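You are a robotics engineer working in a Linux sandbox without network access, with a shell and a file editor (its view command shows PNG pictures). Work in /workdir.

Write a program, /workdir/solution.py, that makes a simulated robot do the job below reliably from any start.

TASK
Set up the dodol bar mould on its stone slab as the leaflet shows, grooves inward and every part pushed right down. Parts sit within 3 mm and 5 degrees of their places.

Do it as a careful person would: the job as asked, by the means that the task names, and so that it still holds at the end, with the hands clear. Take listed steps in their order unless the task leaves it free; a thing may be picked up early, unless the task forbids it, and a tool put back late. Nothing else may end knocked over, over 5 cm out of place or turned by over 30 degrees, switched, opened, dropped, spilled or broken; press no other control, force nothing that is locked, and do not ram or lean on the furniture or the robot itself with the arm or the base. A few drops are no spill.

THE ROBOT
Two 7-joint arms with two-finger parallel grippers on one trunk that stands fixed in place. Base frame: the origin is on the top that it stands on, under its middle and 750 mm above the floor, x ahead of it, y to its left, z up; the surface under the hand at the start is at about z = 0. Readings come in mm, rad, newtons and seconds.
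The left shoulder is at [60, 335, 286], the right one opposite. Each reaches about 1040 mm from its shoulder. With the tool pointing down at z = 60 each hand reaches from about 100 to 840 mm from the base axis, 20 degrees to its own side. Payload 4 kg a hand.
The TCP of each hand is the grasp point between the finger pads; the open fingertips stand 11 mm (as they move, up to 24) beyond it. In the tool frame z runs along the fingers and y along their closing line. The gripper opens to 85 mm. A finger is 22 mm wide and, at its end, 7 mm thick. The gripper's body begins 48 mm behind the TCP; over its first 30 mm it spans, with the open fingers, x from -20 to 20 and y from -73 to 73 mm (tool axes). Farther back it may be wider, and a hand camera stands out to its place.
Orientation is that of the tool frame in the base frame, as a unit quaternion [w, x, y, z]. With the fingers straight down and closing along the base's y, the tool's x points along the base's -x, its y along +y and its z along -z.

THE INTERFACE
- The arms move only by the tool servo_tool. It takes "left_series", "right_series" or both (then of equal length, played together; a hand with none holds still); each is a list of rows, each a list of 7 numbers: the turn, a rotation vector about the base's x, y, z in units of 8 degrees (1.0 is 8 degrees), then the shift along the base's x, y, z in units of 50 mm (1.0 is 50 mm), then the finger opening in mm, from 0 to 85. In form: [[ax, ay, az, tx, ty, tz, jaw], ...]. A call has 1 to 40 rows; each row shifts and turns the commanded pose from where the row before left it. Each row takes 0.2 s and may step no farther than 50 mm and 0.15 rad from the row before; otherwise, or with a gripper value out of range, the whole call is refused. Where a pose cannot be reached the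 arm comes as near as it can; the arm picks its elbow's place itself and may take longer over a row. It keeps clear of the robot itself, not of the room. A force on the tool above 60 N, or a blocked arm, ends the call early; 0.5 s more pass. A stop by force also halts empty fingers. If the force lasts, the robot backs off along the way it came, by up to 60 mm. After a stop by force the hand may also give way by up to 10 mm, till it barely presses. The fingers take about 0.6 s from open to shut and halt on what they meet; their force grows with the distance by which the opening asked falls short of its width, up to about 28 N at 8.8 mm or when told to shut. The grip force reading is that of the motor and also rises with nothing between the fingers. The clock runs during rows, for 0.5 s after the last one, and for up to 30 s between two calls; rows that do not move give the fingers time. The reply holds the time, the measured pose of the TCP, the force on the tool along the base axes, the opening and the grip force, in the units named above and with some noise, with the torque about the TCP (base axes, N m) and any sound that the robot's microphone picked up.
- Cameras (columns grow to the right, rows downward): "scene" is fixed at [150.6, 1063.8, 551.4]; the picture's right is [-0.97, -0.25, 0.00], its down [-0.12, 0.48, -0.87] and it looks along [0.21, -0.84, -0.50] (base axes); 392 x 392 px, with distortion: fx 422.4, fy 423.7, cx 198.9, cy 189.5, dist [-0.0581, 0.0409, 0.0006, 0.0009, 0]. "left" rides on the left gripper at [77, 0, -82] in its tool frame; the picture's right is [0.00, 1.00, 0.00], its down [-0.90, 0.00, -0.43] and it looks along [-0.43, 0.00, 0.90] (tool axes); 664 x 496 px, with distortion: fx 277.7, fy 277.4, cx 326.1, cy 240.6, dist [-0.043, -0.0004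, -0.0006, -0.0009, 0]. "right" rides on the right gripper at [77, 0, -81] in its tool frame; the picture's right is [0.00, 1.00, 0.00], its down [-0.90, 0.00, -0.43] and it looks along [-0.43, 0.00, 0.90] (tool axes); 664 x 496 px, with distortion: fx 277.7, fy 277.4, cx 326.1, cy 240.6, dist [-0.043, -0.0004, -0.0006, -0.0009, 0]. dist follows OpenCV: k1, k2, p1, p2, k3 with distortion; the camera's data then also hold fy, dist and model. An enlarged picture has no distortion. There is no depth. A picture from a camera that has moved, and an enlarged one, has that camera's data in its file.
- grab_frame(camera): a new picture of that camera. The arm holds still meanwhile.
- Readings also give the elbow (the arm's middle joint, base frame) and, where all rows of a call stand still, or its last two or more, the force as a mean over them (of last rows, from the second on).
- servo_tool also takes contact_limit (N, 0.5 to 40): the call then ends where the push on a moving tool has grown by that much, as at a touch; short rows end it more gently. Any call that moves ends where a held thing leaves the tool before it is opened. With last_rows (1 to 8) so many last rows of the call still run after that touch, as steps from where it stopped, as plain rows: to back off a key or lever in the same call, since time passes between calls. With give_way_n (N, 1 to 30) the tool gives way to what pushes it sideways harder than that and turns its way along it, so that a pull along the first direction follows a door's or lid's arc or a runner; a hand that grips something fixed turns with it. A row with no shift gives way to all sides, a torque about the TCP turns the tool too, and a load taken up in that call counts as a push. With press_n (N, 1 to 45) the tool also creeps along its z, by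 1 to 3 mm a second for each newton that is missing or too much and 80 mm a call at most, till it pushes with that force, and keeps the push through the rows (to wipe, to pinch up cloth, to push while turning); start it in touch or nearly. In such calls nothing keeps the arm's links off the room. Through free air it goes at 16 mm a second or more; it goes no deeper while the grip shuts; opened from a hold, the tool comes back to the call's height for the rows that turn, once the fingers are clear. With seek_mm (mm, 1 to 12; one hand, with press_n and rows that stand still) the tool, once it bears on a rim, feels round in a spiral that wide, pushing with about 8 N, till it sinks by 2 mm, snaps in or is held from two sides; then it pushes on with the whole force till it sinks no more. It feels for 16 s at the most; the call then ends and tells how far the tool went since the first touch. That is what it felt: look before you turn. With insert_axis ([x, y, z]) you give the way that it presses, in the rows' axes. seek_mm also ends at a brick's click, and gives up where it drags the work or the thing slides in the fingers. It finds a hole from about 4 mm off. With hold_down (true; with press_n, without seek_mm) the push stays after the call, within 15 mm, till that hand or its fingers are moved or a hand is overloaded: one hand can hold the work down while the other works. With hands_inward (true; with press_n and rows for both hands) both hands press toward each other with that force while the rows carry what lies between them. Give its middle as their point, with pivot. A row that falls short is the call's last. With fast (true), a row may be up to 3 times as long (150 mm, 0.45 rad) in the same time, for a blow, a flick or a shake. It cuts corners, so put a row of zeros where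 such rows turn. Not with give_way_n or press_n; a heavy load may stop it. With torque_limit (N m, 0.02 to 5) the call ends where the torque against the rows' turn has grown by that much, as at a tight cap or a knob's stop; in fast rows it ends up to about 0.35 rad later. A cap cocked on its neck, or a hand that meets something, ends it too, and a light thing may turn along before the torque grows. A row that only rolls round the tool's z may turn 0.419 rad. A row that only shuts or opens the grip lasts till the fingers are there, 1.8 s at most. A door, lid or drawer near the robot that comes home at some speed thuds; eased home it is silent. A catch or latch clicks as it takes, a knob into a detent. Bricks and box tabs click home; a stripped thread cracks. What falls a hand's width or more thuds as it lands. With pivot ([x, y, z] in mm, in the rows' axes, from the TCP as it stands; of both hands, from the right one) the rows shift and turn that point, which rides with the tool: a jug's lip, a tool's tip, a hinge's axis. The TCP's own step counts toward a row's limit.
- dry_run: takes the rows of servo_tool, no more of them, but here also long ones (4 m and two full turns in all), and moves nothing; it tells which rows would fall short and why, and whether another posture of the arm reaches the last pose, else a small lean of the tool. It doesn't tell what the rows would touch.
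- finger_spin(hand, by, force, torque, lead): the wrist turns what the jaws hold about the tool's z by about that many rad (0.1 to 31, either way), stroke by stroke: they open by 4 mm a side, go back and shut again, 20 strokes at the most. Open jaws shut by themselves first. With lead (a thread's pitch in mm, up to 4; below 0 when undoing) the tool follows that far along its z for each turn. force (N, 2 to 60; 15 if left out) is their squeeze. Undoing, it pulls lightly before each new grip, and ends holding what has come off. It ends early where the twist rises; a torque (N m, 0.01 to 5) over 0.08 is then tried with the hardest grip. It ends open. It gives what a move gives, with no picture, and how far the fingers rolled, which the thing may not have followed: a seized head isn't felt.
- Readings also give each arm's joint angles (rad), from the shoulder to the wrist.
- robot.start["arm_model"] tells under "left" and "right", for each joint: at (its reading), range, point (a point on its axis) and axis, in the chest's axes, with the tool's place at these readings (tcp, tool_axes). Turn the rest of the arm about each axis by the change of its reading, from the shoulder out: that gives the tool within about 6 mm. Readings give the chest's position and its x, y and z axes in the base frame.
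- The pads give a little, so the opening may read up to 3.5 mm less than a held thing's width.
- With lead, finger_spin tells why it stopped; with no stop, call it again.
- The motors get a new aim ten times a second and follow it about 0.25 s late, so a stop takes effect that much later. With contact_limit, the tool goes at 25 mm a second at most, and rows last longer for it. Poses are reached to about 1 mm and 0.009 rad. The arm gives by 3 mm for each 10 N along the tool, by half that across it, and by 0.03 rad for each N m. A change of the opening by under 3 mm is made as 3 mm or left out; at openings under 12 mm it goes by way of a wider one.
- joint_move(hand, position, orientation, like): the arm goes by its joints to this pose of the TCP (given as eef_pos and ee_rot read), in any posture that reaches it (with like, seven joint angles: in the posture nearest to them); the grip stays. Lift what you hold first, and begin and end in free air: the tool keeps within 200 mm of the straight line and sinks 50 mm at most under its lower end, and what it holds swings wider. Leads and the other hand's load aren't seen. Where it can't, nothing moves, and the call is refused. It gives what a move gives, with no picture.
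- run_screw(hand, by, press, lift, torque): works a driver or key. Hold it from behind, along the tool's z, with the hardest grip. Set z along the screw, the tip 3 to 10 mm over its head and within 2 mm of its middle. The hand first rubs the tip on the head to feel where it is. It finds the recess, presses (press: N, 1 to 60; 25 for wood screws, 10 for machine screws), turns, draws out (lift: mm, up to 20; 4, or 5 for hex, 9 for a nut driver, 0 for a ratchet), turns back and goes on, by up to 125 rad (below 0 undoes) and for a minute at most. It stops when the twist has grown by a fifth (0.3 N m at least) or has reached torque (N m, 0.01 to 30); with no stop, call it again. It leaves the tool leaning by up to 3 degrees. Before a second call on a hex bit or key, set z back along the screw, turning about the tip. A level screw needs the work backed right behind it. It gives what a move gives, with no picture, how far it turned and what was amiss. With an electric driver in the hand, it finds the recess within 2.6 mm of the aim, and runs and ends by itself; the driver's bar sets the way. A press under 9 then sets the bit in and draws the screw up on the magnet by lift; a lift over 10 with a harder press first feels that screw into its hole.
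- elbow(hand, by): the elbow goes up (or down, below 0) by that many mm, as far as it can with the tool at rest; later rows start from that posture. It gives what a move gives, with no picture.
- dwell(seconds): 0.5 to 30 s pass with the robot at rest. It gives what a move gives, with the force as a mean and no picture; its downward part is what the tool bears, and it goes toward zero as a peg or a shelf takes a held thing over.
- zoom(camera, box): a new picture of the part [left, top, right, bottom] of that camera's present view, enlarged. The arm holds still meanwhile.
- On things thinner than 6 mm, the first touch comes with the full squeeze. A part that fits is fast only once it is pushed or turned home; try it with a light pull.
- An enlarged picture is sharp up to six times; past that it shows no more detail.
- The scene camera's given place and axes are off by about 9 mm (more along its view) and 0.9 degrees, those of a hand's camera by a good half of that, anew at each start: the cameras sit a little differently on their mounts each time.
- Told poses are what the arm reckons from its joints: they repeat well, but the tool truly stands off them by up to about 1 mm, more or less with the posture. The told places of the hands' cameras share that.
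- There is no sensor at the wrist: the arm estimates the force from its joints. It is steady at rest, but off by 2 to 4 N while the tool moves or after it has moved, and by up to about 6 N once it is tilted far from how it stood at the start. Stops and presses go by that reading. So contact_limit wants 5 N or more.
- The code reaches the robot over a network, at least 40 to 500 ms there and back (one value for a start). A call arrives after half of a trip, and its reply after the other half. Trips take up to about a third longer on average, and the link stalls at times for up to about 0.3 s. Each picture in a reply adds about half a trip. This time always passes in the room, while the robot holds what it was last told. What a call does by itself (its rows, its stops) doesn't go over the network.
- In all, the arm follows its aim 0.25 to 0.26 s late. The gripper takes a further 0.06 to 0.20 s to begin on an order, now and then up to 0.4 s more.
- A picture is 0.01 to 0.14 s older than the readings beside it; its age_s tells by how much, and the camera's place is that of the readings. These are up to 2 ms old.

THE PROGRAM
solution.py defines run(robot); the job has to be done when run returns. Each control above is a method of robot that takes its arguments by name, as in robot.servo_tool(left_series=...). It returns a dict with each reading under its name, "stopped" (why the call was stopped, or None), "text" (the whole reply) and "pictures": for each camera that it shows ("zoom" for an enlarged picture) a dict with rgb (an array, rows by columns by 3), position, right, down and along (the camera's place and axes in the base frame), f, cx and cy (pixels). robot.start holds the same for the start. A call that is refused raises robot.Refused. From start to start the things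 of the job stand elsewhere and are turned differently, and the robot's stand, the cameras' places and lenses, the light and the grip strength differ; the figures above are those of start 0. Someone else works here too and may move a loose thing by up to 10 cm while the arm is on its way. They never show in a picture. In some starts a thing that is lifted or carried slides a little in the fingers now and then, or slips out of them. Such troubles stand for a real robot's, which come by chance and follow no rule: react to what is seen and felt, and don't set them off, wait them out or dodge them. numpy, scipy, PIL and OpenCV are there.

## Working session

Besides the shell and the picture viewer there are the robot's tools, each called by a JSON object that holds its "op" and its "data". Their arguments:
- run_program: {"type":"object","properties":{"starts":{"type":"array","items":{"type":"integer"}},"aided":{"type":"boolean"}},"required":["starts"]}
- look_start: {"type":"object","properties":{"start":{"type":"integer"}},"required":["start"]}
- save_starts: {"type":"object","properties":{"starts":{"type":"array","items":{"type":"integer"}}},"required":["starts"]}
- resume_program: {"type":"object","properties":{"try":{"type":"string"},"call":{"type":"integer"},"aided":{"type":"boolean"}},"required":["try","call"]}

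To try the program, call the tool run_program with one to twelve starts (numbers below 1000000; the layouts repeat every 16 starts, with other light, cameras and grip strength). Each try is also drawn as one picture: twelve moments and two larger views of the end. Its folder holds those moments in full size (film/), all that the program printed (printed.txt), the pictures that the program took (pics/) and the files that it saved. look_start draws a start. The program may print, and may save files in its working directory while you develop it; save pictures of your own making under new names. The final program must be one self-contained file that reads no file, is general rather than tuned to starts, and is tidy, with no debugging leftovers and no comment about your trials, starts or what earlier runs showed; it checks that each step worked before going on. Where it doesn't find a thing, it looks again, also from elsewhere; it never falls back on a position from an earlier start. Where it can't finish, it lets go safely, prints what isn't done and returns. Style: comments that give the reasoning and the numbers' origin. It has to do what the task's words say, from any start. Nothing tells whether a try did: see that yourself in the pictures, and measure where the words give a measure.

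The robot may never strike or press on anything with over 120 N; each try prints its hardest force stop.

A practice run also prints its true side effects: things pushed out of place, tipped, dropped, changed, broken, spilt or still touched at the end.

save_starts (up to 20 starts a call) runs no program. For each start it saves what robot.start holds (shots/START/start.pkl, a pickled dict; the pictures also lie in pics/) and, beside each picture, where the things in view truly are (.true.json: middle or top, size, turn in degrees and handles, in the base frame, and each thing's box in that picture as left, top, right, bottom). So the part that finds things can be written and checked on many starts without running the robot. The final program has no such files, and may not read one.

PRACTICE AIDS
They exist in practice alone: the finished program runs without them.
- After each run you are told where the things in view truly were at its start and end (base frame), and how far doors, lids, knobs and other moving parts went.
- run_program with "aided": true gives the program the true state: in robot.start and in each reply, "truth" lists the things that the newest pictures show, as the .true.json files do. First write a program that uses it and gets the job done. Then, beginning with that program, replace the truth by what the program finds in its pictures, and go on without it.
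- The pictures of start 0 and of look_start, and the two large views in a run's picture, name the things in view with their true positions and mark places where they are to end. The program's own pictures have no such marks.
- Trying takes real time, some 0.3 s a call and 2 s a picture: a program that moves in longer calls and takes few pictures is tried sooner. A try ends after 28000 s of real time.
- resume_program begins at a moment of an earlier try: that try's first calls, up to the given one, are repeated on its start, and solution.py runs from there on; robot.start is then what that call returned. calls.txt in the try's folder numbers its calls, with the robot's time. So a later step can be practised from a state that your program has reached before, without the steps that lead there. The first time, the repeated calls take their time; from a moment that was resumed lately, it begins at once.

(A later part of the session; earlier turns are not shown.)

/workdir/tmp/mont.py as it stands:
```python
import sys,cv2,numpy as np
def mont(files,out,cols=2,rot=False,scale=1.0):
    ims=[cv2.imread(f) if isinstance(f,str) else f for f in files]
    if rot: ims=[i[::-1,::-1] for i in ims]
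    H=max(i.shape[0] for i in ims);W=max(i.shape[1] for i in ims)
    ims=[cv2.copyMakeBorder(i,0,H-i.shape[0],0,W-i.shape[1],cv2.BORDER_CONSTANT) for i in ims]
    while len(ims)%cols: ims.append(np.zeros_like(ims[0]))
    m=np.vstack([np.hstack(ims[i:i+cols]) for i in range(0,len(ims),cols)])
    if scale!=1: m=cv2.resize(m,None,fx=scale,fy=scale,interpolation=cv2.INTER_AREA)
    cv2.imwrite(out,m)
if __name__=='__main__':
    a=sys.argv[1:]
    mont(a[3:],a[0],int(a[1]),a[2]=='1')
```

```bash
cd /workdir; cat src/80_plan.py
```

```text
# ---------------------------------------------------------------------------
# Planning: how to hold a part, how to pass it on, and where to watch it from.
# ---------------------------------------------------------------------------
# tool: the tool's pose in the part's frame. placing: whether the part can go into the mould held like this.
Grasp = collections.namedtuple("Grasp", "tool width cost placing")
Pick = collections.namedtuple("Pick", "cost arm part grasp opening")
Setting = collections.namedtuple("Setting", "cost slot symmetry opening")
Handover = collections.namedtuple("Handover", "giver_pose grasp")


def grasp_family(frame, width, offsets, tips, placing):
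    """Grasps that come down the frame's z and close along its y, with the fingertips at one of the heights."""
    for x, (depth, tip), pitch, yaw in itertools.product(offsets, enumerate(tips), (0, 15, -15, 30, -30, 45, -45), (0, 180)):
        lowest = tip + 11 * abs(np.sin(np.radians(pitch)))  # the corner of a finger that is 22 mm wide
        tool = frame @ shift(x, 0, lowest) @ turn(Y, pitch) @ turn(Z, yaw) @ DOWN @ shift(z=-fingertip(width))
        # Off its middle a part's weight twists it in the fingers, and a leaning hand pushes it askew.
        yield Grasp(tool, width, abs(x) / 20 + abs(pitch) / 10 + 1.5 * depth, placing)


def flat_grasps(width, offsets, tips):
    """Grasps across the height of a part that lies on either side."""
    return [g for a in (90, -90) for g in grasp_family(turn(X, a), width, offsets, tips, False)]


GRASPS = {
    "rail": [*grasp_family(np.eye(4), 20, range(-100, 101, 20), (-6, 4), True),
             *flat_grasps(42, range(-100, 101, 20), (-7, -1))],
    "end board": [*grasp_family(np.eye(4), 12, range(-36, 37, 12), (-4, 6), True),
                  *flat_grasps(42, range(-36, 37, 12), (-4.5, -1))],
    "divider": [*grasp_family(np.eye(4), 4, range(-36, 37, 12), (0, 10), True),
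                *flat_grasps(52, range(-36, 37, 12), (-1.3, 1))],
    # A clip goes in by its grip. Fallen over, it is lifted by the strip, between the grip and a peg.
    "clip": [*grasp_family(np.eye(4), 12, (0, 8, -8), (1,), True),
             *(g for a in (90, -90) for g in grasp_family(shift(z=-3) @ turn(X, a), 4, (37, -37), (-5.5, 0), False)),
             *grasp_family(turn(X, 180), 15.6, (37, -37), (-6,), False)],
}


def openings(width):
    """A roomy and a tight opening for a width. Under 12 mm the fingers would swing wider on their way."""
    return width + 16, max(width + 6, 13)


def levelled(T):
    """A part's pose without a slight roll, which the pictures tell poorly and the fingers undo anyway."""
    roll = np.degrees(np.arctan2(T[2, 1], T[2, 2]))
    roll -= 90 * round(roll / 90)
    return T @ turn(X, -roll) if abs(roll) < 12 and abs(T[2, 0]) < 0.7 else T


def steep(T):
    """Whether a tool points down, give or take 50 degrees."""
    return T[2, 2] < -0.64


def by_cost(candidates, judge):
    """The plans that judge makes of the candidates, cheapest first. Each begins with a cost; judge only adds to it."""
    plans = []
    for candidate in sorted(candidates, key=lambda c: c[0]):
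        while plans and plans[0].cost <= candidate[0]:
            yield plans.pop(0)
        plan = judge(*candidate)
        if plan:
            plans = sorted([*plans, plan], key=lambda p: p.cost)
    yield from plans


class Planner(Bench):
    STAND_OFF = 100.0  # from here a hand's camera sees all of the part that it is about to take
    HOVER = 35.0       # a carried part arrives this far above its entry

    def seat(self, slot):
        """A slot's pose as the rails truly stand, for they have half a millimetre of play on their pins."""
        rails = sorted(self.placed("rail"), key=lambda rail: rail.slot[1, 3])
        if len(rails) == 2:
            a, b = (carry(rail.local @ inverse(rail.slot), [slot[0, 3], rail.slot[1, 3], RAIL_HEIGHT]) for rail in rails)
            slot = shift(*(a + b)[:2] / 2, slot[2, 3]) @ turn(Z, heading(b - a))
        return self.slab.local @ slot

    def reaches(self, arm, poses, obstacles):
        """Whether the arm can take its hand through the poses without turning the wrist round on the way."""
        postures = [self.posture(arm, T, obstacles) for T in poses]
        return all(q is not None for q in postures) and np.ptp(postures, axis=0).max() < 1

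    @staticmethod
    def room(T, opening, obstacles, back=0):
        """The least clearance, up to 10 mm, of the hand at T and on its way there from so far back."""
        return min(hand_boxes(opening).moved(T @ shift(z=-b)).gap(obstacles, 10) for b in {0, back / 4, back / 2, back})

    def setting(self, arm, part, in_hand):
        """The best way for an arm to put in a part that it holds like this, or None."""
        kind, other = part.kind, self.other(arm)
        obstacles = self.obstacles(part) + other.mast
        in_the_way = Boxes.join(t.solid() for t in self.loose() if t is not part)
        width = 2 * np.abs(in_hand[1, :3]) @ (SHAPES[kind].half if kind != "clip" else [0, 6, 17])

        def judge(cost, slot, symmetry, T):
            hover = raised(T, ENTRY[kind] + self.HOVER)
            if (part.shape.solid.moved(self.seat(slot)).gap(in_the_way) < 1
                    or not self.reaches(arm, [T, hover, T @ shift(z=-70)], obstacles)):
                return None
            for extra, opening in enumerate(openings(round(width))):
                if min(self.room(T, opening, obstacles, 70), self.room(hover, opening, obstacles)) > 2.5:
                    return Setting(cost + extra, slot, symmetry, opening)
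            return None

        candidates = []
        for slot, symmetry in itertools.product(self.free_slots(kind), SYMMETRIES[kind]):
            T = self.seat(slot) @ inverse(in_hand @ symmetry)
            if steep(T) and abs(T[2, 1]) < 0.2:
                # The far slot first, so that the hand need not reach over what it has built.
                candidates.append((-0.005 * length(T[:3, 3] - arm.chain.shoulder) + 0.3 * T[0, 0], slot, symmetry, T))
        return next(by_cost(candidates, judge), None)

    def picks(self, parts, placing):
        """The ways to take one of the parts, best first; with placing, only by grasps that suit the mould."""
        around = {(arm, part): self.obstacles(part) + self.other(arm).mast for arm in self.arms for part in parts}

        def judge(cost, arm, part, grasp, T):
            obstacles = around[arm, part]
            if not self.reaches(arm, [T, T @ shift(z=-self.STAND_OFF), raised(T, 110)], obstacles):
                return None
            obstacles += arm.column
            if min(self.room(raised(T, height), grasp.width, obstacles) for height in (0, 50, 100)) < 0.3:
                return None
            obstacles += part.shape.solid.moved(levelled(part.world()))
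            gap, opening = max((min(self.room(T, opening, obstacles, self.STAND_OFF), 5), opening)
                               for opening in openings(grasp.width))
            return Pick(cost + 1.2 * (5 - gap), arm, part, grasp, opening) if gap > 0.5 else None

        candidates = []
        for part in parts:
            P = levelled(part.world())
            on_slab = P[2, 3] > SLAB_TOP and self.slab.solid().gap(part.solid()) < 45  # it is in the others' way
            for arm, symmetry, grasp in itertools.product(self.arms, SYMMETRIES[part.kind], GRASPS[part.kind]):
                T = P @ symmetry @ grasp.tool
                if steep(T) and (grasp.placing or not placing):
                    across = max(0, arm.side * (self.slab.local[1, 3] - P[1, 3]))  # on the other arm's side
                    cost = grasp.cost + 3 * (1 + T[2, 2]) + min(across / 50, 5) + 0.2 * T[0, 0] - 20 * on_slab
                    candidates.append((cost, arm, part, grasp._replace(tool=symmetry @ grasp.tool), T))
        return by_cost(candidates, judge)

    def needed(self, arm, T):
        """The room that an arm takes up while it goes in to T along its fingers and lifts from there."""
        poses = [T, T @ shift(z=-self.STAND_OFF), raised(T, 110)]
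        postures = [self.posture(arm, T, self.obstacles() + self.other(arm).mast) for T in poses]
        return Boxes.join(arm.body(q) for q in postures if q is not None)

    def plan_fetch(self, kind):
        """The pick for the next part: one that leads straight to the mould if there is any, else by a handover."""
        for direct in (True, False):
            for plan in itertools.islice(self.picks(self.loose(kind), direct), 150 if direct else 25):
                arm, part, grasp = plan.arm, plan.part, plan.grasp
                goes_on = (self.setting(arm, part, inverse(grasp.tool)) if direct
                           else self.handover(arm, part, grasp.tool, grasp.width))
                busy = self.needed(arm, levelled(part.world()) @ grasp.tool)
                if goes_on and next(self.berths(self.other(arm), busy), None) is not None:
                    return plan
        return None

    def handover(self, giver, part, held_by, width):
        """Where the giver, whose tool has the pose held_by on the part, offers it and how the other hand takes it."""
        taker = self.other(giver)
        giving = Boxes.join(hand_boxes(opening).moved(held_by @ shift(z=-back))
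                            for opening, back in ((round(width), 0), (round(width) + 16, 0), (round(width) + 16, 35)))
        grasps = [g._replace(tool=s @ g.tool) for s in SYMMETRIES[part.kind] for g in GRASPS[part.kind] if g.placing]
        for grasp in sorted(grasps, key=lambda g: g.cost):
            if (grasp.tool[:3, 2] @ held_by[:3, 2] < 0.3
                    and self.room(grasp.tool, grasp.width + 20, giving, 80) > 6
                    and self.room(grasp.tool, grasp.width + 20, part.shape.solid) > 1
                    and self.setting(taker, part, inverse(grasp.tool))):
                T = self.meeting(giver, part, held_by, grasp.tool)
                if T is not None:
                    return Handover(T, grasp)
        return None

    def meeting(self, giver, part, held_by, taken_by):
        """The giver's pose for a handover: the hands lean toward each other, each from its own side."""
        taker, obstacles = self.other(giver), self.obstacles(part)
        across = unit(held_by[:3, 2] - taken_by[:3, 2]) * -giver.side
        down = held_by[:3, 2] + taken_by[:3, 2] + 0.01 * held_by[:3, 0]
        up = -unit(down - (down @ across) * across)
        upright = pose(axes=np.array([cross(across, up), across, up]))
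        middle = carry(upright, (held_by[:3, 3] + taken_by[:3, 3]) / 2)
        for yaw, x, y, z in itertools.product((0, 25, -25, 50, -50), (350, 420), (0, 100, -100), (190, 280)):
            P = shift(x, y, z) @ turn(Z, yaw) @ shift(*-middle) @ upright
            A, B = P @ held_by, P @ taken_by
            if all(self.reaches(arm, [T, T @ shift(z=-90)], obstacles) and self.room(T, WIDE_OPEN, obstacles, 90) >= 10
                   for arm, T in ((giver, A), (taker, B))) and part.shape.solid.moved(P).gap(obstacles) > 30:
                if giver.links(self.posture(giver, A, obstacles)).gap(taker.links(self.posture(taker, B, obstacles))) > 40:
                    return A
        return None

    def posts(self, watcher, P, half, hiding, busy):
        """Tool poses from which the watcher sees a part of this half size at P, most nearly from its side first."""
        obstacles, corners = self.obstacles() + busy, carry(P, Boxes(np.zeros(3), half).corners()[0])
        candidates = []
        for azimuth, elevation, distance, lift in itertools.product(range(0, 360, 15), (25, 35, 48), (280, 340, 410), (8, -8, 24)):
            out = (turn(Z, azimuth) @ turn(Y, -elevation))[:3, 0]
            cost = 3 * (out @ P[:3, 0]) ** 2 - 0.7 * watcher.side * out[1] + abs(elevation - 33) / 30 + distance / 200
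            # The camera looks 25 degrees off the fingers; lift raises the part clear of them in the picture.
            candidates.append((cost + 0.3 * (lift != 8), azimuth - 180, 90 - elevation - 25 + lift, P[:3, 3] + distance * out))
        for _, yaw, lean, eye in sorted(candidates, key=lambda c: c[0]):
            T = looking_down(0, 0, 0, yaw, lean)
            T[:3, 3] = eye - carry(T, watcher.mount.local[:3, 3])
            if (hand_boxes(WIDE_OPEN).moved(T).gap(obstacles + self.columns(), 30) > 22
                    and (hiding + finger_boxes(WIDE_OPEN).moved(T)).hides(corners, eye).sum() <= 2
                    and self.posture(watcher, T, obstacles) is not None):
                yield T

    def free_places(self, part):
        """Poses for a part on the bare table, lying on the face that is lowest now, the nearest first."""
        P = part.world()
        k = np.abs(P[2, :3]).argmax()
        tilt = cross(P[:3, k] * np.sign(P[2, k]), Z)
        P = pose(P[:3, 3], rodrigues(unit(tilt) * np.arcsin(length(tilt))) @ P[:3, :3])
        others = STAND + self.walls + self.columns() + Boxes.join(t.solid() for t in self.but(part) if t.kind != "tray")
        trays = Boxes.join(t.solid() for t in self.things if t.kind == "tray")
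        places = itertools.product(range(160, 500, 30), np.arange(*self.span, 30), (0, 90))
        for x, y, yaw in sorted(places, key=lambda p: length(p[:2] - P[:2, 3]) + p[2]):
            T = shift(x, y) @ turn(Z, yaw) @ pose(axes=P[:3, :3])
            T = raised(T, -part.shape.solid.moved(T).corners()[..., 2].min())
            feet = part.shape.solid.moved(T).corners().reshape(-1, 3) * [1, 1, 0] + TRAY_TOP / 2 * Z
            if trays.hold(feet).all():
                T = raised(T, TRAY_TOP)
            if part.shape.solid.moved(T).gap(others) > 25 and part.shape.solid.moved(T).gap(trays) > -2:
                yield T
```

```bash
cd /workdir; cat src/90_job.py; cat tmp/t8.py tmp/all8.sh; cat tmp/dev.py
```

```text
# ---------------------------------------------------------------------------
# The job: fetch a part, put it in, see that it sits, and so on to the last.
# ---------------------------------------------------------------------------
class Job(Planner):
    TOUCH = 8.0        # N; the force reading is off by up to 4 N in motion
    CARRY = 115.0      # a carried part's underside clears the finished mould, which is 90 mm high

    # Taking a part ---------------------------------------------------------
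    def pick(self, plan):
        arm, part, grasp = plan.arm, plan.part, plan.grasp
        note("pick", part.kind, show(part.world()), arm.name, "cost", plan.cost, "grasp", show(grasp.tool), plan.opening)  # dev
        T = levelled(part.world()) @ grasp.tool
        self.withdraw(self.other(arm), self.needed(arm, T))
        arm.grip(plan.opening)
        self.travel(arm, T @ shift(z=-self.STAND_OFF))
        views = []
        for back in (40, 0):  # look before each leg, since someone may have moved things meanwhile
            views.append(self.photo(arm))
            self.check_loose(views, part)
            T = levelled(part.world()) @ grasp.tool
            if arm.slide(T @ shift(z=-back), contact_limit=self.TOUCH) and apart(arm.tool(), T)[0] > 3:
                raise Failed(f"the hand met something on its way to the {part.kind}")
        self.take(arm, part, grasp)
        self.lift(arm)

    def check_loose(self, views, part):
        """Refine a part's pose, and make sure that it and its neighbours are still where they were."""
        part.local = levelled(part.local)
        best_fit(views, part, {part: (2, 1.5, 1.5, 2, 1.5, 1.5)}, (3, 1.5, 1), self.but(part), tries=4, enough=0.8)
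        draw(views[-1], self.loose(), self.things, "pick")  # dev
        for thing in self.loose():
            if thing is part or thing.solid().gap(part.solid(), 200) < 150:
                share, count = support(views[-1:], thing, self.things, 0.5 if thing is part else 1.5)
                note("   sees", thing is part, thing.kind, share, count, show(thing.world()) if thing is part else "")  # dev
                if share < (0.5 if thing is part else 0.3) and (count > 40 or thing is part):
                    raise Failed(f"a {thing.kind} isn't where it was")

    def take(self, arm, part, grasp):
        """Shut the fingers on a part. They square it, so it then sits in them as the grasp says."""
        arm.grip(0)
        arm.width = grasp.width
        note("   gripped", arm.opening, arm.force)  # dev
        if not arm.grips():
            raise Failed(f"the fingers shut to {arm.opening} mm on a {part.kind} of {grasp.width} mm")
        arm.held, part.parent, part.local = part, arm.hand, inverse(grasp.tool)

    def lift(self, arm):
        """Raise the hand and its load straight up into free air."""
        rise = self.CARRY - arm.load().moved(arm.tool()).corners()[..., 2].min()
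        if rise > 0:
            arm.slide(raised(arm.tool(), min(rise, 20)), raised(arm.tool(), rise), pace=20)
        self.check_hold(arm)

    def check_hold(self, arm):
        if arm.held and not arm.grips():
            part, arm.held = arm.held, None
            self.things.remove(part)
            raise Failed(f"the {part.kind} slipped out of the fingers")

    def let_go(self, arm, opening, back=70):
        """Open the fingers and draw them off along their length."""
        part, arm.held = arm.held, None
        part.hang_on(None)
        arm.grip(opening)
        arm.slide(arm.tool() @ shift(z=-back), pace=20)

    @staticmethod
    def play(arm, slide, twist):
        """The doubt of a held part's pose: it can slide on the pads and twist between them, but no more."""
        closing = np.abs(arm.held.local[1, :3]) > 0.7
        return np.r_[np.where(closing, 0.4, slide), np.where(closing, twist, 0.4)]

    def fit_held(self, arm, views):
        """Find how the part sits in the fingers, allowing that it has slid."""
        part, before = arm.held, arm.held.local
        for slide, twist, reaches, tries in ((2, 2, (3, 1.5, 1), 2), (10, 10, (10, 5, 2.5, 1), 16)):
            part.local = before
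            free = {part: self.play(arm, slide, twist), **{v.station: self.STATION_DOUBT for v in views if v.arm is not arm}}
            share = best_fit(views, part, free, reaches, self.but(part), tries, enough=0.85)
            note("   held", share, six(inverse(before) @ part.local))  # dev
            if share > 0.75:
                break
        if share < 0.45:
            part.local = before
            raise Failed(f"the pictures don't show how the {part.kind} sits in the fingers")

    def hand_over(self, giver):
        """Pass the held part to the other hand, which takes it the way that it goes into the mould."""
        part, taker = giver.held, self.other(giver)
        plan = self.handover(giver, part, inverse(part.local), giver.width)
        if plan is None:
            raise Failed(f"the {part.kind} can't be passed to the other hand")
        grasp = plan.grasp
        note("handover", show(plan.giver_pose), show(grasp.tool))  # dev
        self.travel(giver, plan.giver_pose)
        self.check_hold(giver)
        taker.grip(grasp.width + 20)
        self.travel(taker, part.world() @ grasp.tool @ shift(z=-90))
        for back in (40, 0):
            views = [self.photo(arm) for arm in self.arms]
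            self.fit_held(giver, views)
            for view in views: draw(view, [part], self.things, "pass")  # dev
            T = part.world() @ grasp.tool
            if self.room(T, taker.jaw, hand_boxes(giver.opening).moved(giver.tool()), 40) < 2:
                raise Failed(f"the {part.kind} has slid too far to be passed on")
            if taker.slide(T @ shift(z=-back), contact_limit=self.TOUCH):
                raise Failed(f"the hand met something on its way to the {part.kind}")
        self.take(taker, part, grasp)
        giver.held = None
        giver.grip(giver.width + 16)
        giver.slide(giver.tool() @ shift(z=-90), pace=20)
        self.check_hold(taker)
        self.withdraw(giver)
        return taker

    def put_down(self, arm):
        """Lay the held part on a free stretch of the table."""
        part, obstacles = arm.held, self.obstacles()
        for P in itertools.islice(self.free_places(part), 60):
            T = P @ inverse(part.local)
            hover = raised(T, self.CARRY)
            if (self.room(T, arm.width + 16, obstacles + self.columns(), 70) > 0
                    and self.reaches(arm, [T, hover, T @ shift(z=-70)], obstacles + self.other(arm).mast)):
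                self.withdraw(self.other(arm), self.needed(arm, T))
                self.travel(arm, hover)
                arm.slide(raised(T, -3), contact_limit=self.TOUCH)
                return self.let_go(arm, arm.width + 16)
        raise Failed(f"there is no free place for the {part.kind}")

    # Putting it in ---------------------------------------------------------
    def set_in(self, arm):
        part = arm.held
        setting = self.setting(arm, part, part.local)
        part.local, slot, entry = part.local @ setting.symmetry, setting.slot, ENTRY[part.kind]
        note("set", part.kind, arm.name, show(self.seat(slot)), "tool", show(self.above(arm, slot, 0)))  # dev
        self.travel(arm, self.above(arm, slot, entry + self.HOVER))
        self.check_hold(arm)
        self.take_post(arm, slot)
        self.check_mould(arm, slot)
        for _ in range(3):
            self.line_up(arm, slot)
            if self.insert(arm, slot):
                break
            arm.slide(raised(arm.tool(), entry + 10 - self.height(part, slot)), pace=20)
        else:
            raise Failed(f"the {part.kind} doesn't go in")
        self.let_go(arm, setting.opening)
        self.check_seated(arm, part, slot)
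        self.withdraw(self.other(arm))

    def above(self, arm, slot, height):
        """The tool's pose that holds the part so high above its place."""
        return raised(self.seat(slot), height) @ inverse(arm.held.local)

    def height(self, part, slot):
        return part.world()[2, 3] - self.seat(slot)[2, 3]

    def take_post(self, arm, slot):
        """Bring the other hand's camera to where it sees the part go in."""
        watcher, part = self.other(arm), arm.held
        entry, hand = ENTRY[part.kind], hand_boxes(round(arm.width) + 16)
        path = [self.above(arm, slot, h) for h in (0, entry, entry + self.HOVER)]
        path.append(path[0] @ shift(z=-70))
        postures = [arm.q] + [self.posture(arm, T, self.obstacles()) for T in path]
        busy = Boxes.join([hand.moved(T) for T in path] + [arm.links(q).grown(8) for q in postures if q is not None])
        hiding = hand.moved(path[1]) + STAND + self.columns()
        if watcher.jaw != WIDE_OPEN:
            watcher.grip(WIDE_OPEN)
        for T in itertools.islice(self.posts(watcher, raised(self.seat(slot), entry), part.shape.half, hiding, busy), 25):
            stops = [] if max(apart(watcher.tool(), T)) < 5 else self.way(watcher, T)
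            if stops is not None:
                note("   post", (T @ watcher.mount.local)[:3, 3] - self.seat(slot)[:3, 3])  # dev
                return self.follow(watcher, stops)
        return self.withdraw(watcher, busy)  # its berth gives a view as well, though a poorer one

    def watch(self, arm, part, slot):
        """A picture from each hand; the watcher's is enlarged on the part and its place."""
        focus = np.r_[part.solid().corners(), part.shape.solid.moved(raised(self.seat(slot), 10)).corners()]
        return [self.photo(arm), self.photo(self.other(arm), focus.reshape(-1, 3))]

    def check_mould(self, arm, slot):
        """From high above: is the mould where it was, and how does the part sit in the fingers?"""
        views = [self.photo(each) for each in self.arms]
        built = [self.slab, *self.placed()]
        fit(views, built, {self.slab: (1, 1, 0.3, 0.05, 0.05, 0.3), **{v.station: self.STATION_DOUBT for v in views}},
            (3, 1.5, 1), self.things)
        share = support(views, self.slab, self.things)[0]
        note("   slab", share, show(self.slab.local))  # dev
        if share < 0.45:
            raise Failed("the slab isn't where it was")
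        self.fit_held(arm, views)
        for view in views: draw(view, [arm.held, *built], self.things, "high")  # dev

    def measure(self, arm, slot):
        """Fit the held part and the mould in the same pictures, so that the cameras' own errors drop out."""
        part, views = arm.held, self.watch(arm, arm.held, slot)
        self.fit_held(arm, views)
        free = {part: self.play(arm, 1, 1) * [1, 0.5, 1, 0.5, 1, 0.5], **{v.station: self.STATION_DOUBT for v in views},
                **{rail: (0.3, 0.3, 0.1, 0.1, 0.05, 0.1) for rail in self.placed("rail")}}
        fit(views, [part, self.slab, *self.placed()], free, (1.5, 1, 0.7), self.things)
        for view in views: draw(view, [part, self.slab, *self.placed()], self.things, "low")  # dev

    def line_up(self, arm, slot):
        """Hover just over the entry, and correct till both ends of the part stand over their places."""
        part, height = arm.held, ENTRY[arm.held.kind] + 4
        ends = np.array([-X, X]) * part.shape.half[0] - part.shape.half[2] * Z
        for n in range(3):
            stopped = arm.slide(self.above(arm, slot, height), contact_limit=self.TOUCH)
            self.check_hold(arm)
            if stopped:
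                arm.slide(raised(arm.tool(), 6))
            self.measure(arm, slot)
            miss = carry(inverse(self.seat(slot)) @ part.world(), ends) - ends
            note("   miss", miss.ravel(), "aim-told", arm.aim[:3, 3] - arm.told[:3, 3], "fit", arm.tool()[:3, 3] - arm.told[:3, 3])  # dev
            if np.abs(miss[:, :2]).max() < 0.8:
                break

    def insert(self, arm, slot):
        """Lower the part into its place and push it right down. Returns whether it got there."""
        part, entry = arm.held, ENTRY[arm.held.kind]
        arm.slide(self.above(arm, slot, entry - 5), contact_limit=self.TOUCH, pace=3)
        note("   entered", self.height(part, slot) - entry, arm.force, six(inverse(self.seat(slot)) @ part.world()))  # dev
        if self.height(part, slot) > entry - 3:
            arm.stay(press_n=10, seek_mm=2.5, insert_axis=[0, 0, -1])
            note("   sought", self.height(part, slot) - entry, arm.force, six(inverse(self.seat(slot)) @ part.world()), arm.text[:300])  # dev
            if self.height(part, slot) > entry - 3:
                return False
        arm.slide(raised(arm.tool(), -self.height(part, slot) - 3), contact_limit=15, pace=5)
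        note("   down", self.height(part, slot), arm.force, six(inverse(self.seat(slot)) @ part.world()))  # dev
        arm.stay(4, press_n=20, insert_axis=[0, 0, -1])
        note("   pressed", self.height(part, slot), arm.force, six(inverse(self.seat(slot)) @ part.world()))  # dev
        self.check_hold(arm)
        return self.height(part, slot) < 2

    def check_seated(self, arm, part, slot):
        """With the fingers off it, see whether the part sits right down in its place."""
        views = self.watch(arm, part, slot)
        fit(views, [self.slab, *self.placed()], {v.station: self.STATION_DOUBT for v in views}, (1.5, 1), self.things)
        part.local = self.seat(slot)
        share = best_fit(views, part, {part: (1, 1, 3, 1, 1, 0.5)}, (4, 2, 1), self.but(part), enough=0.85)
        note("   seated", share, six(inverse(self.slab.local @ slot) @ part.local))  # dev
        for view in views: draw(view, [part, self.slab, *self.placed()], self.things, "seated")  # dev
        if share < 0.5 or not self.admit(part):
            raise Failed(f"the {part.kind} doesn't sit in its place")

    # The whole -------------------------------------------------------------
    def next_kind(self):
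        return next((kind for kind in SLOTS if self.free_slots(kind)), None)

    def add_part(self, kind):
        plan = self.plan_fetch(kind)
        if plan is None:
            raise Failed(f"there is no {kind} that a hand can take")
        self.pick(plan)
        arm = plan.arm
        if not self.setting(arm, arm.held, arm.held.local):
            arm = self.hand_over(arm)
        self.set_in(arm)

    def clear_hands(self):
        """Get both hands empty and into free air, from wherever a step ended."""
        for arm in sorted(self.arms, key=lambda arm: arm.held is not None):
            if arm.held and not arm.grips():
                self.things.remove(arm.held)
                arm.held = None
            if arm.held:
                self.lift(arm)
                self.put_down(arm)
            elif arm.load().moved(arm.tool()).gap(self.obstacles() + self.other(arm).body()) < 25:
                arm.grip(max(arm.jaw, arm.opening + 6, 13))
                arm.slide(arm.tool() @ shift(z=-60), pace=20)
            self.lift(arm)
            arm.grip(WIDE_OPEN)

    def work(self):
        self.survey()
        for _ in range(MISHAPS):
            try:
                while self.next_kind():
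                    self.add_part(self.next_kind())
            except Failed as failure:
                print(f"Looking again, because {failure}.")
            self.clear_hands()
            self.take_stock()
            if not self.next_kind():
                break


MISHAPS = 3


def run(robot):
    job = Job(robot)
    try:
        job.work()
    except Failed as failure:
        print(f"Stopped, because {failure}.")
    except Exception: traceback.print_exc(file=__import__("sys").stdout)  # dev
    undone = [f"{len(job.free_slots(kind))} x {kind}" for kind in SLOTS if job.free_slots(kind)]
    print("Not in place: " + ", ".join(undone) if undone else "The mould is set up.")
exec(open('/workdir/tmp/dev.py').read())
_r=np.random.default_rng; np.random.default_rng=lambda k:_r(k+int(os.environ.get('SEED',0)))
for s in map(int,sys.argv[1:]):
    D,M,V,T,leaf=loadgt(s); t0=time.time(); colourise(V,[t for t in T if t.kind=='slab'][0].local[1,3])
    T.append(Thing('leaflet',shift(leaf['centre'][0],leaf['centre'][1],0)@turn(Z,leaf['yaw'])@shift(0,-96,0)@STANDING['leaflet']))
    sy=[t for t in T if t.kind=='slab'][0].local[1,3]
    spots=np.random.default_rng(0).uniform((0,sy-570,0),(680,sy+580,80),(120000,3))
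    known=[]; out=[]
    for k in ['slab','leaflet','tray','tray','rail','rail','divider','divider','divider','end board','end board','clip','clip']:
        t1=time.time(); sp=spots if k not in STANDING else spots[:8000]
        if k=='leaflet': sp=sp[sp[:,0]>450]
        t=find(k,V,known,sp)
        if t is None: out.append(f'{k} NONE'); continue
        d=min((symdiff(k,t.local,g.local) for g in T if g.kind==k),key=lambda d:d[0]+d[1]); sc=support(V,t,known)[0]; known.append(t)
        if k=='tray':
            c=[Thing(kk,turn(Z,a),t) for kk in('rests','fins') for a in(0,180)]; ss=[support(V,x,known,.6)[0] for x in c]; known.append(c[np.argmax(ss)])
        if k=='leaflet': continue
        if d[0]>2.5 or d[1]>6 or sc<.8 or time.time()-t1>4: out.append(f'{k} {d[0]:.1f} {d[1]:.1f} sup {sc:.2f} {t.local[:3,3].round()} t {time.time()-t1:.1f}')
    print(s,'%.1fs'%(time.time()-t0),out,flush=True)
export OMP_NUM_THREADS=1 OPENBLAS_NUM_THREADS=1
python $1 0 1 2 3 4 5 6 7 > tmp/o1 2>&1 & python $1 8 9 10 11 12 13 14 15 > tmp/o2 2>&1; wait; cat tmp/o1 tmp/o2
import sys,pickle,time,glob,os
DEBUG=os.environ.get("DEBUG")
sys.path.insert(0,'/workdir/tmp')
from mont import mont
for f in sorted(glob.glob('/workdir/src/*.py')): exec(compile(open(f).read(),f,'exec'))
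np.set_printoptions(precision=2,suppress=True,linewidth=170)
def qpose(r,h):
    q=r[h+'_ee_rot']; return pose(r[h+'_eef_pos'],Rotation.from_quat([*q[1:],q[0]]).as_matrix())
def cpose(p): return pose(p['position'],Rotation.from_matrix(np.c_[p['right'],p['down'],p['along']]).as_matrix())
NOM=pose((76.85,0,-81.4),np.c_[[0,1,0],[-np.cos(np.radians(25.5)),0,-np.sin(np.radians(25.5))],[-np.sin(np.radians(25.5)),0,np.cos(np.radians(25.5))]])
def mkview(pic,r,h,mounts,station=None):
    st=station or Node(cpose(pic)@inverse(NOM)); o='left' if h=='right' else 'right'
    bl=(finger_boxes(r[h+'_gripper_width'])+PALM).grown(3).moved(st.local)+(finger_boxes(r[o+'_gripper_width'])+PALM+WRIST+CAMERAS).grown(3).moved(qpose(r,o))
    bl+=Boxes.spanning((12,108,282,378,0,330),(12,108,-378,-282,0,330),(-30,85,-55,55,0,600))
    v=View(pic,st,mounts[h],bl); v.hand=h; v.rgb=np.clip(v.smooth,0,255).astype(np.uint8); v.reading=r; return v
def load(s):
    D=pickle.load(open(f'/workdir/data/s{s}.pkl','rb')); mounts={h:Node(NOM.copy()) for h in('left','right')}
    return D,mounts,[mkview(l['picture'],l['reading'],l['hand'],mounts) for l in D['log']]
def overlay(v,things,around=(),k=1,boxes=None,reach=1):
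    im=cv2.resize(v.rgb[:,:,::-1],None,fx=k,fy=k,interpolation=cv2.INTER_CUBIC)
    P=lambda p:tuple(np.round(((p+.5)*k-.5)*8).astype(int).tolist())
    for m in match_all([v],things,around,reach):
        for p,o,t,d,sc in zip(m.pixels,m.offset,m.trust,m.doubt,m.scale):
            cv2.circle(im,P(p),8,(0,255,0) if t>.3 and abs(o)<.6+.2*sc else (0,0,255),-1,cv2.LINE_AA,3)
    if boxes is not None:
        for c in boxes.corners():
            for i in range(8):
                for b in (1,2,4):
                    if not i&b:
                        p,_=v.project(np.linspace(c[i],c[i|b],8))
                        for a,bb in zip(p,p[1:]):
                            if v.inside(a,-50) and v.inside(bb,-50): cv2.line(im,P(a),P(bb),(255,255,0),1,cv2.LINE_AA,3)
    return im
def desc(T):
    return f"[{T[0,3]:.1f} {T[1,3]:.1f} {T[2,3]:.1f}] yaw {heading(T[:3,0]):.1f} pitch {np.degrees(np.arcsin(T[2,0])):.1f} roll {np.degrees(np.arctan2(T[2,1],T[2,2])):.1f}"
KIND={'grooved side rail':'rail','end board':'end board','mould divider':'divider','tie clip':'clip','stone mould slab':'slab','bar mould parts board':'tray','bar mould leaflet':'leaflet'}
def edge_offsets(V,thing,around=(),reach=2,minn=8):
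    sh=thing.shape; T=thing.world(); from scipy.spatial import cKDTree
    key=np.round(np.c_[sh.tangents,sh.normals.reshape(-1,6),sh.points-(sh.points*sh.tangents).sum(1)[:,None]*sh.tangents],1)
    gid=np.r_[0,np.cumsum(np.abs(np.diff(key,axis=0)).max(1)>.05)]
    tree=cKDTree(sh.points); rows={}
    for m in match_all(V,[thing],around,reach):
        P=carry(T,m.points); g=np.stack([((m.view.project(P+.01*T[:3,k])[0]-m.pixels)*m.normal).sum(1)/.01 for k in range(3)],1)
        for j,gg,o,t,d,c in zip(gid[tree.query(m.points)[1]],g,m.offset,m.trust,m.doubt,m.crease):
            if t>.5: rows.setdefault(j,[]).append([*gg/d,o/d,c])
    for j,r in sorted(rows.items()):
        r=np.array(r)
        if len(r)<minn: continue
        w=np.ones(len(r))
        for _ in range(6):
            A=r[:,:3]; H=A.T@(w[:,None]*A)+np.eye(3)*2; x=np.linalg.solve(H,A.T@(w*r[:,3])); w=1/(1+(r[:,3]-A@x)**2)
        p=sh.points[gid==j]
        print('  ',p[0],p[-1],len(r),'off',x,'sd',np.sqrt(np.diag(np.linalg.inv(H))*4).round(1),'crease %.1f'%r[:,4].mean())
def loadgt(s):
    D,M,V=load(s); G=pickle.load(open(f'/workdir/data/gt{s}.pkl','rb'))
    for h in M: M[h].local=G['M'][h]
    for v,st in zip(V,G['st']): v.station.local=st
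    return D,M,V,[Thing(k,l) for k,l in G['T']],G['leaf']
def ortho(V,T,hx,hy,k=2,grid=20):
    xs=np.arange(-hx,hx,1/k); ys=np.arange(hy,-hy,-1/k); gx,gy=np.meshgrid(xs,ys); P=carry(T,np.stack([gx,gy,0*gx],-1)); out=[]
    for v in V:
        px,_=v.project(P); im=v.sample(v.rgb.astype(np.float32),px); im[~v.inside(px)|(px[...,1]>290)&(np.abs(px[...,0]-326)>70)|(px[...,1]>420)]=np.nan; out.append(im)
    import warnings
    with warnings.catch_warnings():
        warnings.simplefilter('ignore'); im=np.nan_to_num(np.nanmedian(out,0)).astype(np.uint8)[:,:,::-1].copy()
    if grid:
        for x in range(-int(hx//grid)*grid,int(hx),grid): cv2.line(im,(int((x+hx)*k),0),(int((x+hx)*k),8 if x%100 else 25),(0,0,255),1)
        for y in range(-int(hy//grid)*grid,int(hy),grid): cv2.line(im,(0,int((hy-y)*k)),(8 if y%100 else 25,int((hy-y)*k)),(0,0,255),1)
    return im
def colourise(V,sy=0):
    last={}
    for v in V:
        t=table_tints(v,(sy-500,sy+500)); last[v.hand]=t if t is not None else last[v.hand]; v.table=last[v.hand]; v.colours=colour_maps(v)
def symdiff(kind,A,B):
    S={'rail':[np.eye(4),turn(Y,180)],'clip':[np.eye(4),turn(Z,180)],'leaflet':[np.eye(4)],'slab':[np.eye(4),turn(Z,180)],'tray':[np.eye(4),turn(Z,180)]}.get(kind,[np.eye(4),turn(X,180),turn(Y,180),turn(Z,180)])
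    return min((apart(A@s,B) for s in S),key=lambda d:d[0]+d[1])

def undump(f):
    D=pickle.load(open(f,'rb')); V=[]; mounts={}
    for d in D['views']:
        v=View.__new__(View); v.rgb=cv2.imdecode(d['jpg'],1); v.smooth=v.rgb.astype(np.float32); v.lens=d['lens']; v.focal=v.lens[0,0]; v.size=np.array(v.rgb.shape[1::-1])
        v.station=Node(d['station']); v.mount=mounts.setdefault(d['arm'],Node(d['mount'])); v.blockers=Boxes(*d['blockers']); v.table=d['table']; v.colours=None; v.hand=v.arm=d['arm']; v.number=d['number']; V.append(v)
    return V,[Thing(k,T) for k,T in D['things']]
```

```bash
cd /workdir; ls runs/010*/ | head -30; grep -n -i -B6 -A3 "refus" runs/010*/printed.txt | cut -c1-220; grep -n -i -B6 -A3 "refus" runs/010*/calls.txt | cut -c1-400; cat tmp/sim.py
```

```text
calls.txt
film
film.png
pics
printed.txt
solution.py
v019_pick.jpg
v020_pick.jpg
v021_high.jpg
v022_high.jpg
v023_low.jpg
v024_low.jpg
v025_low.jpg
v026_low.jpg
v027_low.jpg
v028_low.jpg
v029_seated.jpg
v030_seated.jpg
v031_pick.jpg
v032_pick.jpg
v033_high.jpg
v034_high.jpg
v035_low.jpg
v036_low.jpg
v037_low.jpg
v038_low.jpg
v039_low.jpg
v040_low.jpg
v041_seated.jpg
v042_seated.jpg
166-[  272 p92]    seated 0.99 [ 0.47 -0.16  0.21 -0.6   0.02 -0.2 ]
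167-[  273 p92] pick clip [406.7 488.1 20.1] y-97.5 p2.1 r-177.1 left cost 1.83 grasp [37.0 -0.0 -17.9] y0.0 p0.0 r-0.0 31.6
168-[  276 p93]    sees True clip 0.89 66 [406.3 488.0 19.1] y-97.3 p1.8 r179.5
169-[  277 p94]    sees True clip 0.82 78 [406.1 488.5 16.9] y-97.4 p1.0 r178.6
170-[  279 p94]    gripped 16.0 [0.3 0.2 1.7]
171-[  280 p94] handover [350.0 21.5 261.5] y180.0 p-90.0 r-90.0 [-0.0 0.0 25.0] y180.0 p-0.0 r180.0
172:Looking again, because joint_move was refused: it found no way there; nothing moved.
173-[  319 p110] placed rail 0.91 [-0.05 -0.31 -0.33 -0.08  0.29  0.06]
174-[  319 p110] placed rail 0.96 [ 0.4  -0.4  -0.13 -0.15 -0.1   0.15]
175-[  319 p110] placed divider 0.99 [-0.27  0.56  0.38 -0.09  0.18  0.07]
# offline planner test on the fitted true layouts
exec(open('/workdir/tmp/dev.py').read())
class FakeRobot:
    class Refused(Exception): pass
    def __init__(s,start): s.start=start
def mkjob(s):
    start=pickle.load(open(f'/workdir/shots/{s}/start.pkl','rb'))
    j=Job(FakeRobot(start)); G=pickle.load(open(f'/workdir/data/gt{s}.pkl','rb'))
    j.things=[Thing(k,l) for k,l in G['T']]; j.slab=j.things[0]; y=j.slab.local[1,3]; j.span=y+np.array([-500,500])
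    c=G['leaf']['centre']; j.things.append(Thing('leaflet',shift(c[0]-96.5,c[1])@turn(Z,G['leaf']['yaw'])@STANDING['leaflet']))
    j.walls=Boxes.spanning((-400,1000,y-900,y-600,0,1500),(c[0]+103,1200,-1200,1200,0,1500))
    for t in [t for t in j.things if t.kind=='tray']:
        j.things.append(Thing('rests' if t.local[1,3]>y else 'fins',np.eye(4),t))
    def put(arm,T,q=None):
        arm.q=q if q is not None else min(arm.postures(T),key=lambda q:np.abs(q-arm.q).sum()); arm.stands_at(T); arm.aim=T
    for arm in j.arms:
        arm.swing=lambda T,q,arm=arm: (put(arm,T,q), LOG.append('swing'))
        def slide(*goals,arm=arm,jaw=None,**k):
            put(arm,goals[-1])
        arm.slide=slide
        def grip(jaw,arm=arm): arm.jaw=jaw; arm.opening=jaw
        arm.grip=grip
    def take(arm,part,grasp):
        arm.opening=arm.width=grasp.width; arm.held, part.parent, part.local = part, arm.hand, inverse(grasp.tool)
    j.take=take; j.photo=lambda *a:None; j.check_loose=lambda *a:None; j.fit_held=lambda *a:None; j.check_mould=lambda *a:None; j.measure=lambda *a:None
    j.insert=lambda arm,slot:(arm.slide(j.above(arm,slot,0)),True)[1]
    def seated(arm,part,slot): assert j.admit(part)
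    j.check_seated=seated
    return j
LOG=[]
def draw(*a): pass
_note=note
def note(*a):
    if a[0].strip() not in ('miss',): _note(*a)
if __name__=='__main__':
  for s in map(int,sys.argv[1:]):
    print('=== ',s); j=mkjob(s); LOG.clear()
    try:
        for arm in j.arms: j.withdraw(arm)
        while j.next_kind(): j.add_part(j.next_kind())
        for arm in j.arms: j.lift(arm)
        for arm in j.arms: j.withdraw(arm)
    except Failed as f: print('FAILED',f)
    print(len(LOG),'swings')
```

```bash
cd /workdir; head -12 runs/010*/calls.txt | cut -c1-300; grep -c . runs/010*/calls.txt; awk 'NR>=262 && NR<=290' runs/010*/calls.txt | cut -c1-260
```

```text
1 8.8 s joint_move
2 9.0 s grab_frame
3 18.0 s joint_move
4 18.1 s grab_frame
5 21.1 s joint_move
6 22.6 s joint_move
7 27.0 s joint_move
8 27.1 s grab_frame
9 29.3 s joint_move
10 29.5 s grab_frame
11 34.3 s joint_move
12 34.5 s grab_frame
373
262 564.4 s servo_tool
263 570.8 s joint_move
264 575.3 s joint_move
265 575.4 s grab_frame
266 577.6 s joint_move
267 577.7 s grab_frame
268 582.6 s joint_move
269 582.7 s grab_frame
270 587.1 s joint_move
271 587.2 s grab_frame
272 589.4 s joint_move
273 589.5 s grab_frame
274 597.3 s joint_move
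275 597.5 s grab_frame
276 603.2 s joint_move
277 603.4 s grab_frame
278 608.9 s joint_move
279 609.0 s grab_frame
280 616.9 s joint_move
281 621.8 s joint_move
282 621.9 s grab_frame
283 624.1 s joint_move
284 624.2 s grab_frame
285 629.2 s joint_move
286 629.4 s grab_frame
287 633.8 s joint_move
288 633.9 s grab_frame
289 636.0 s joint_move
290 636.2 s grab_frame
```

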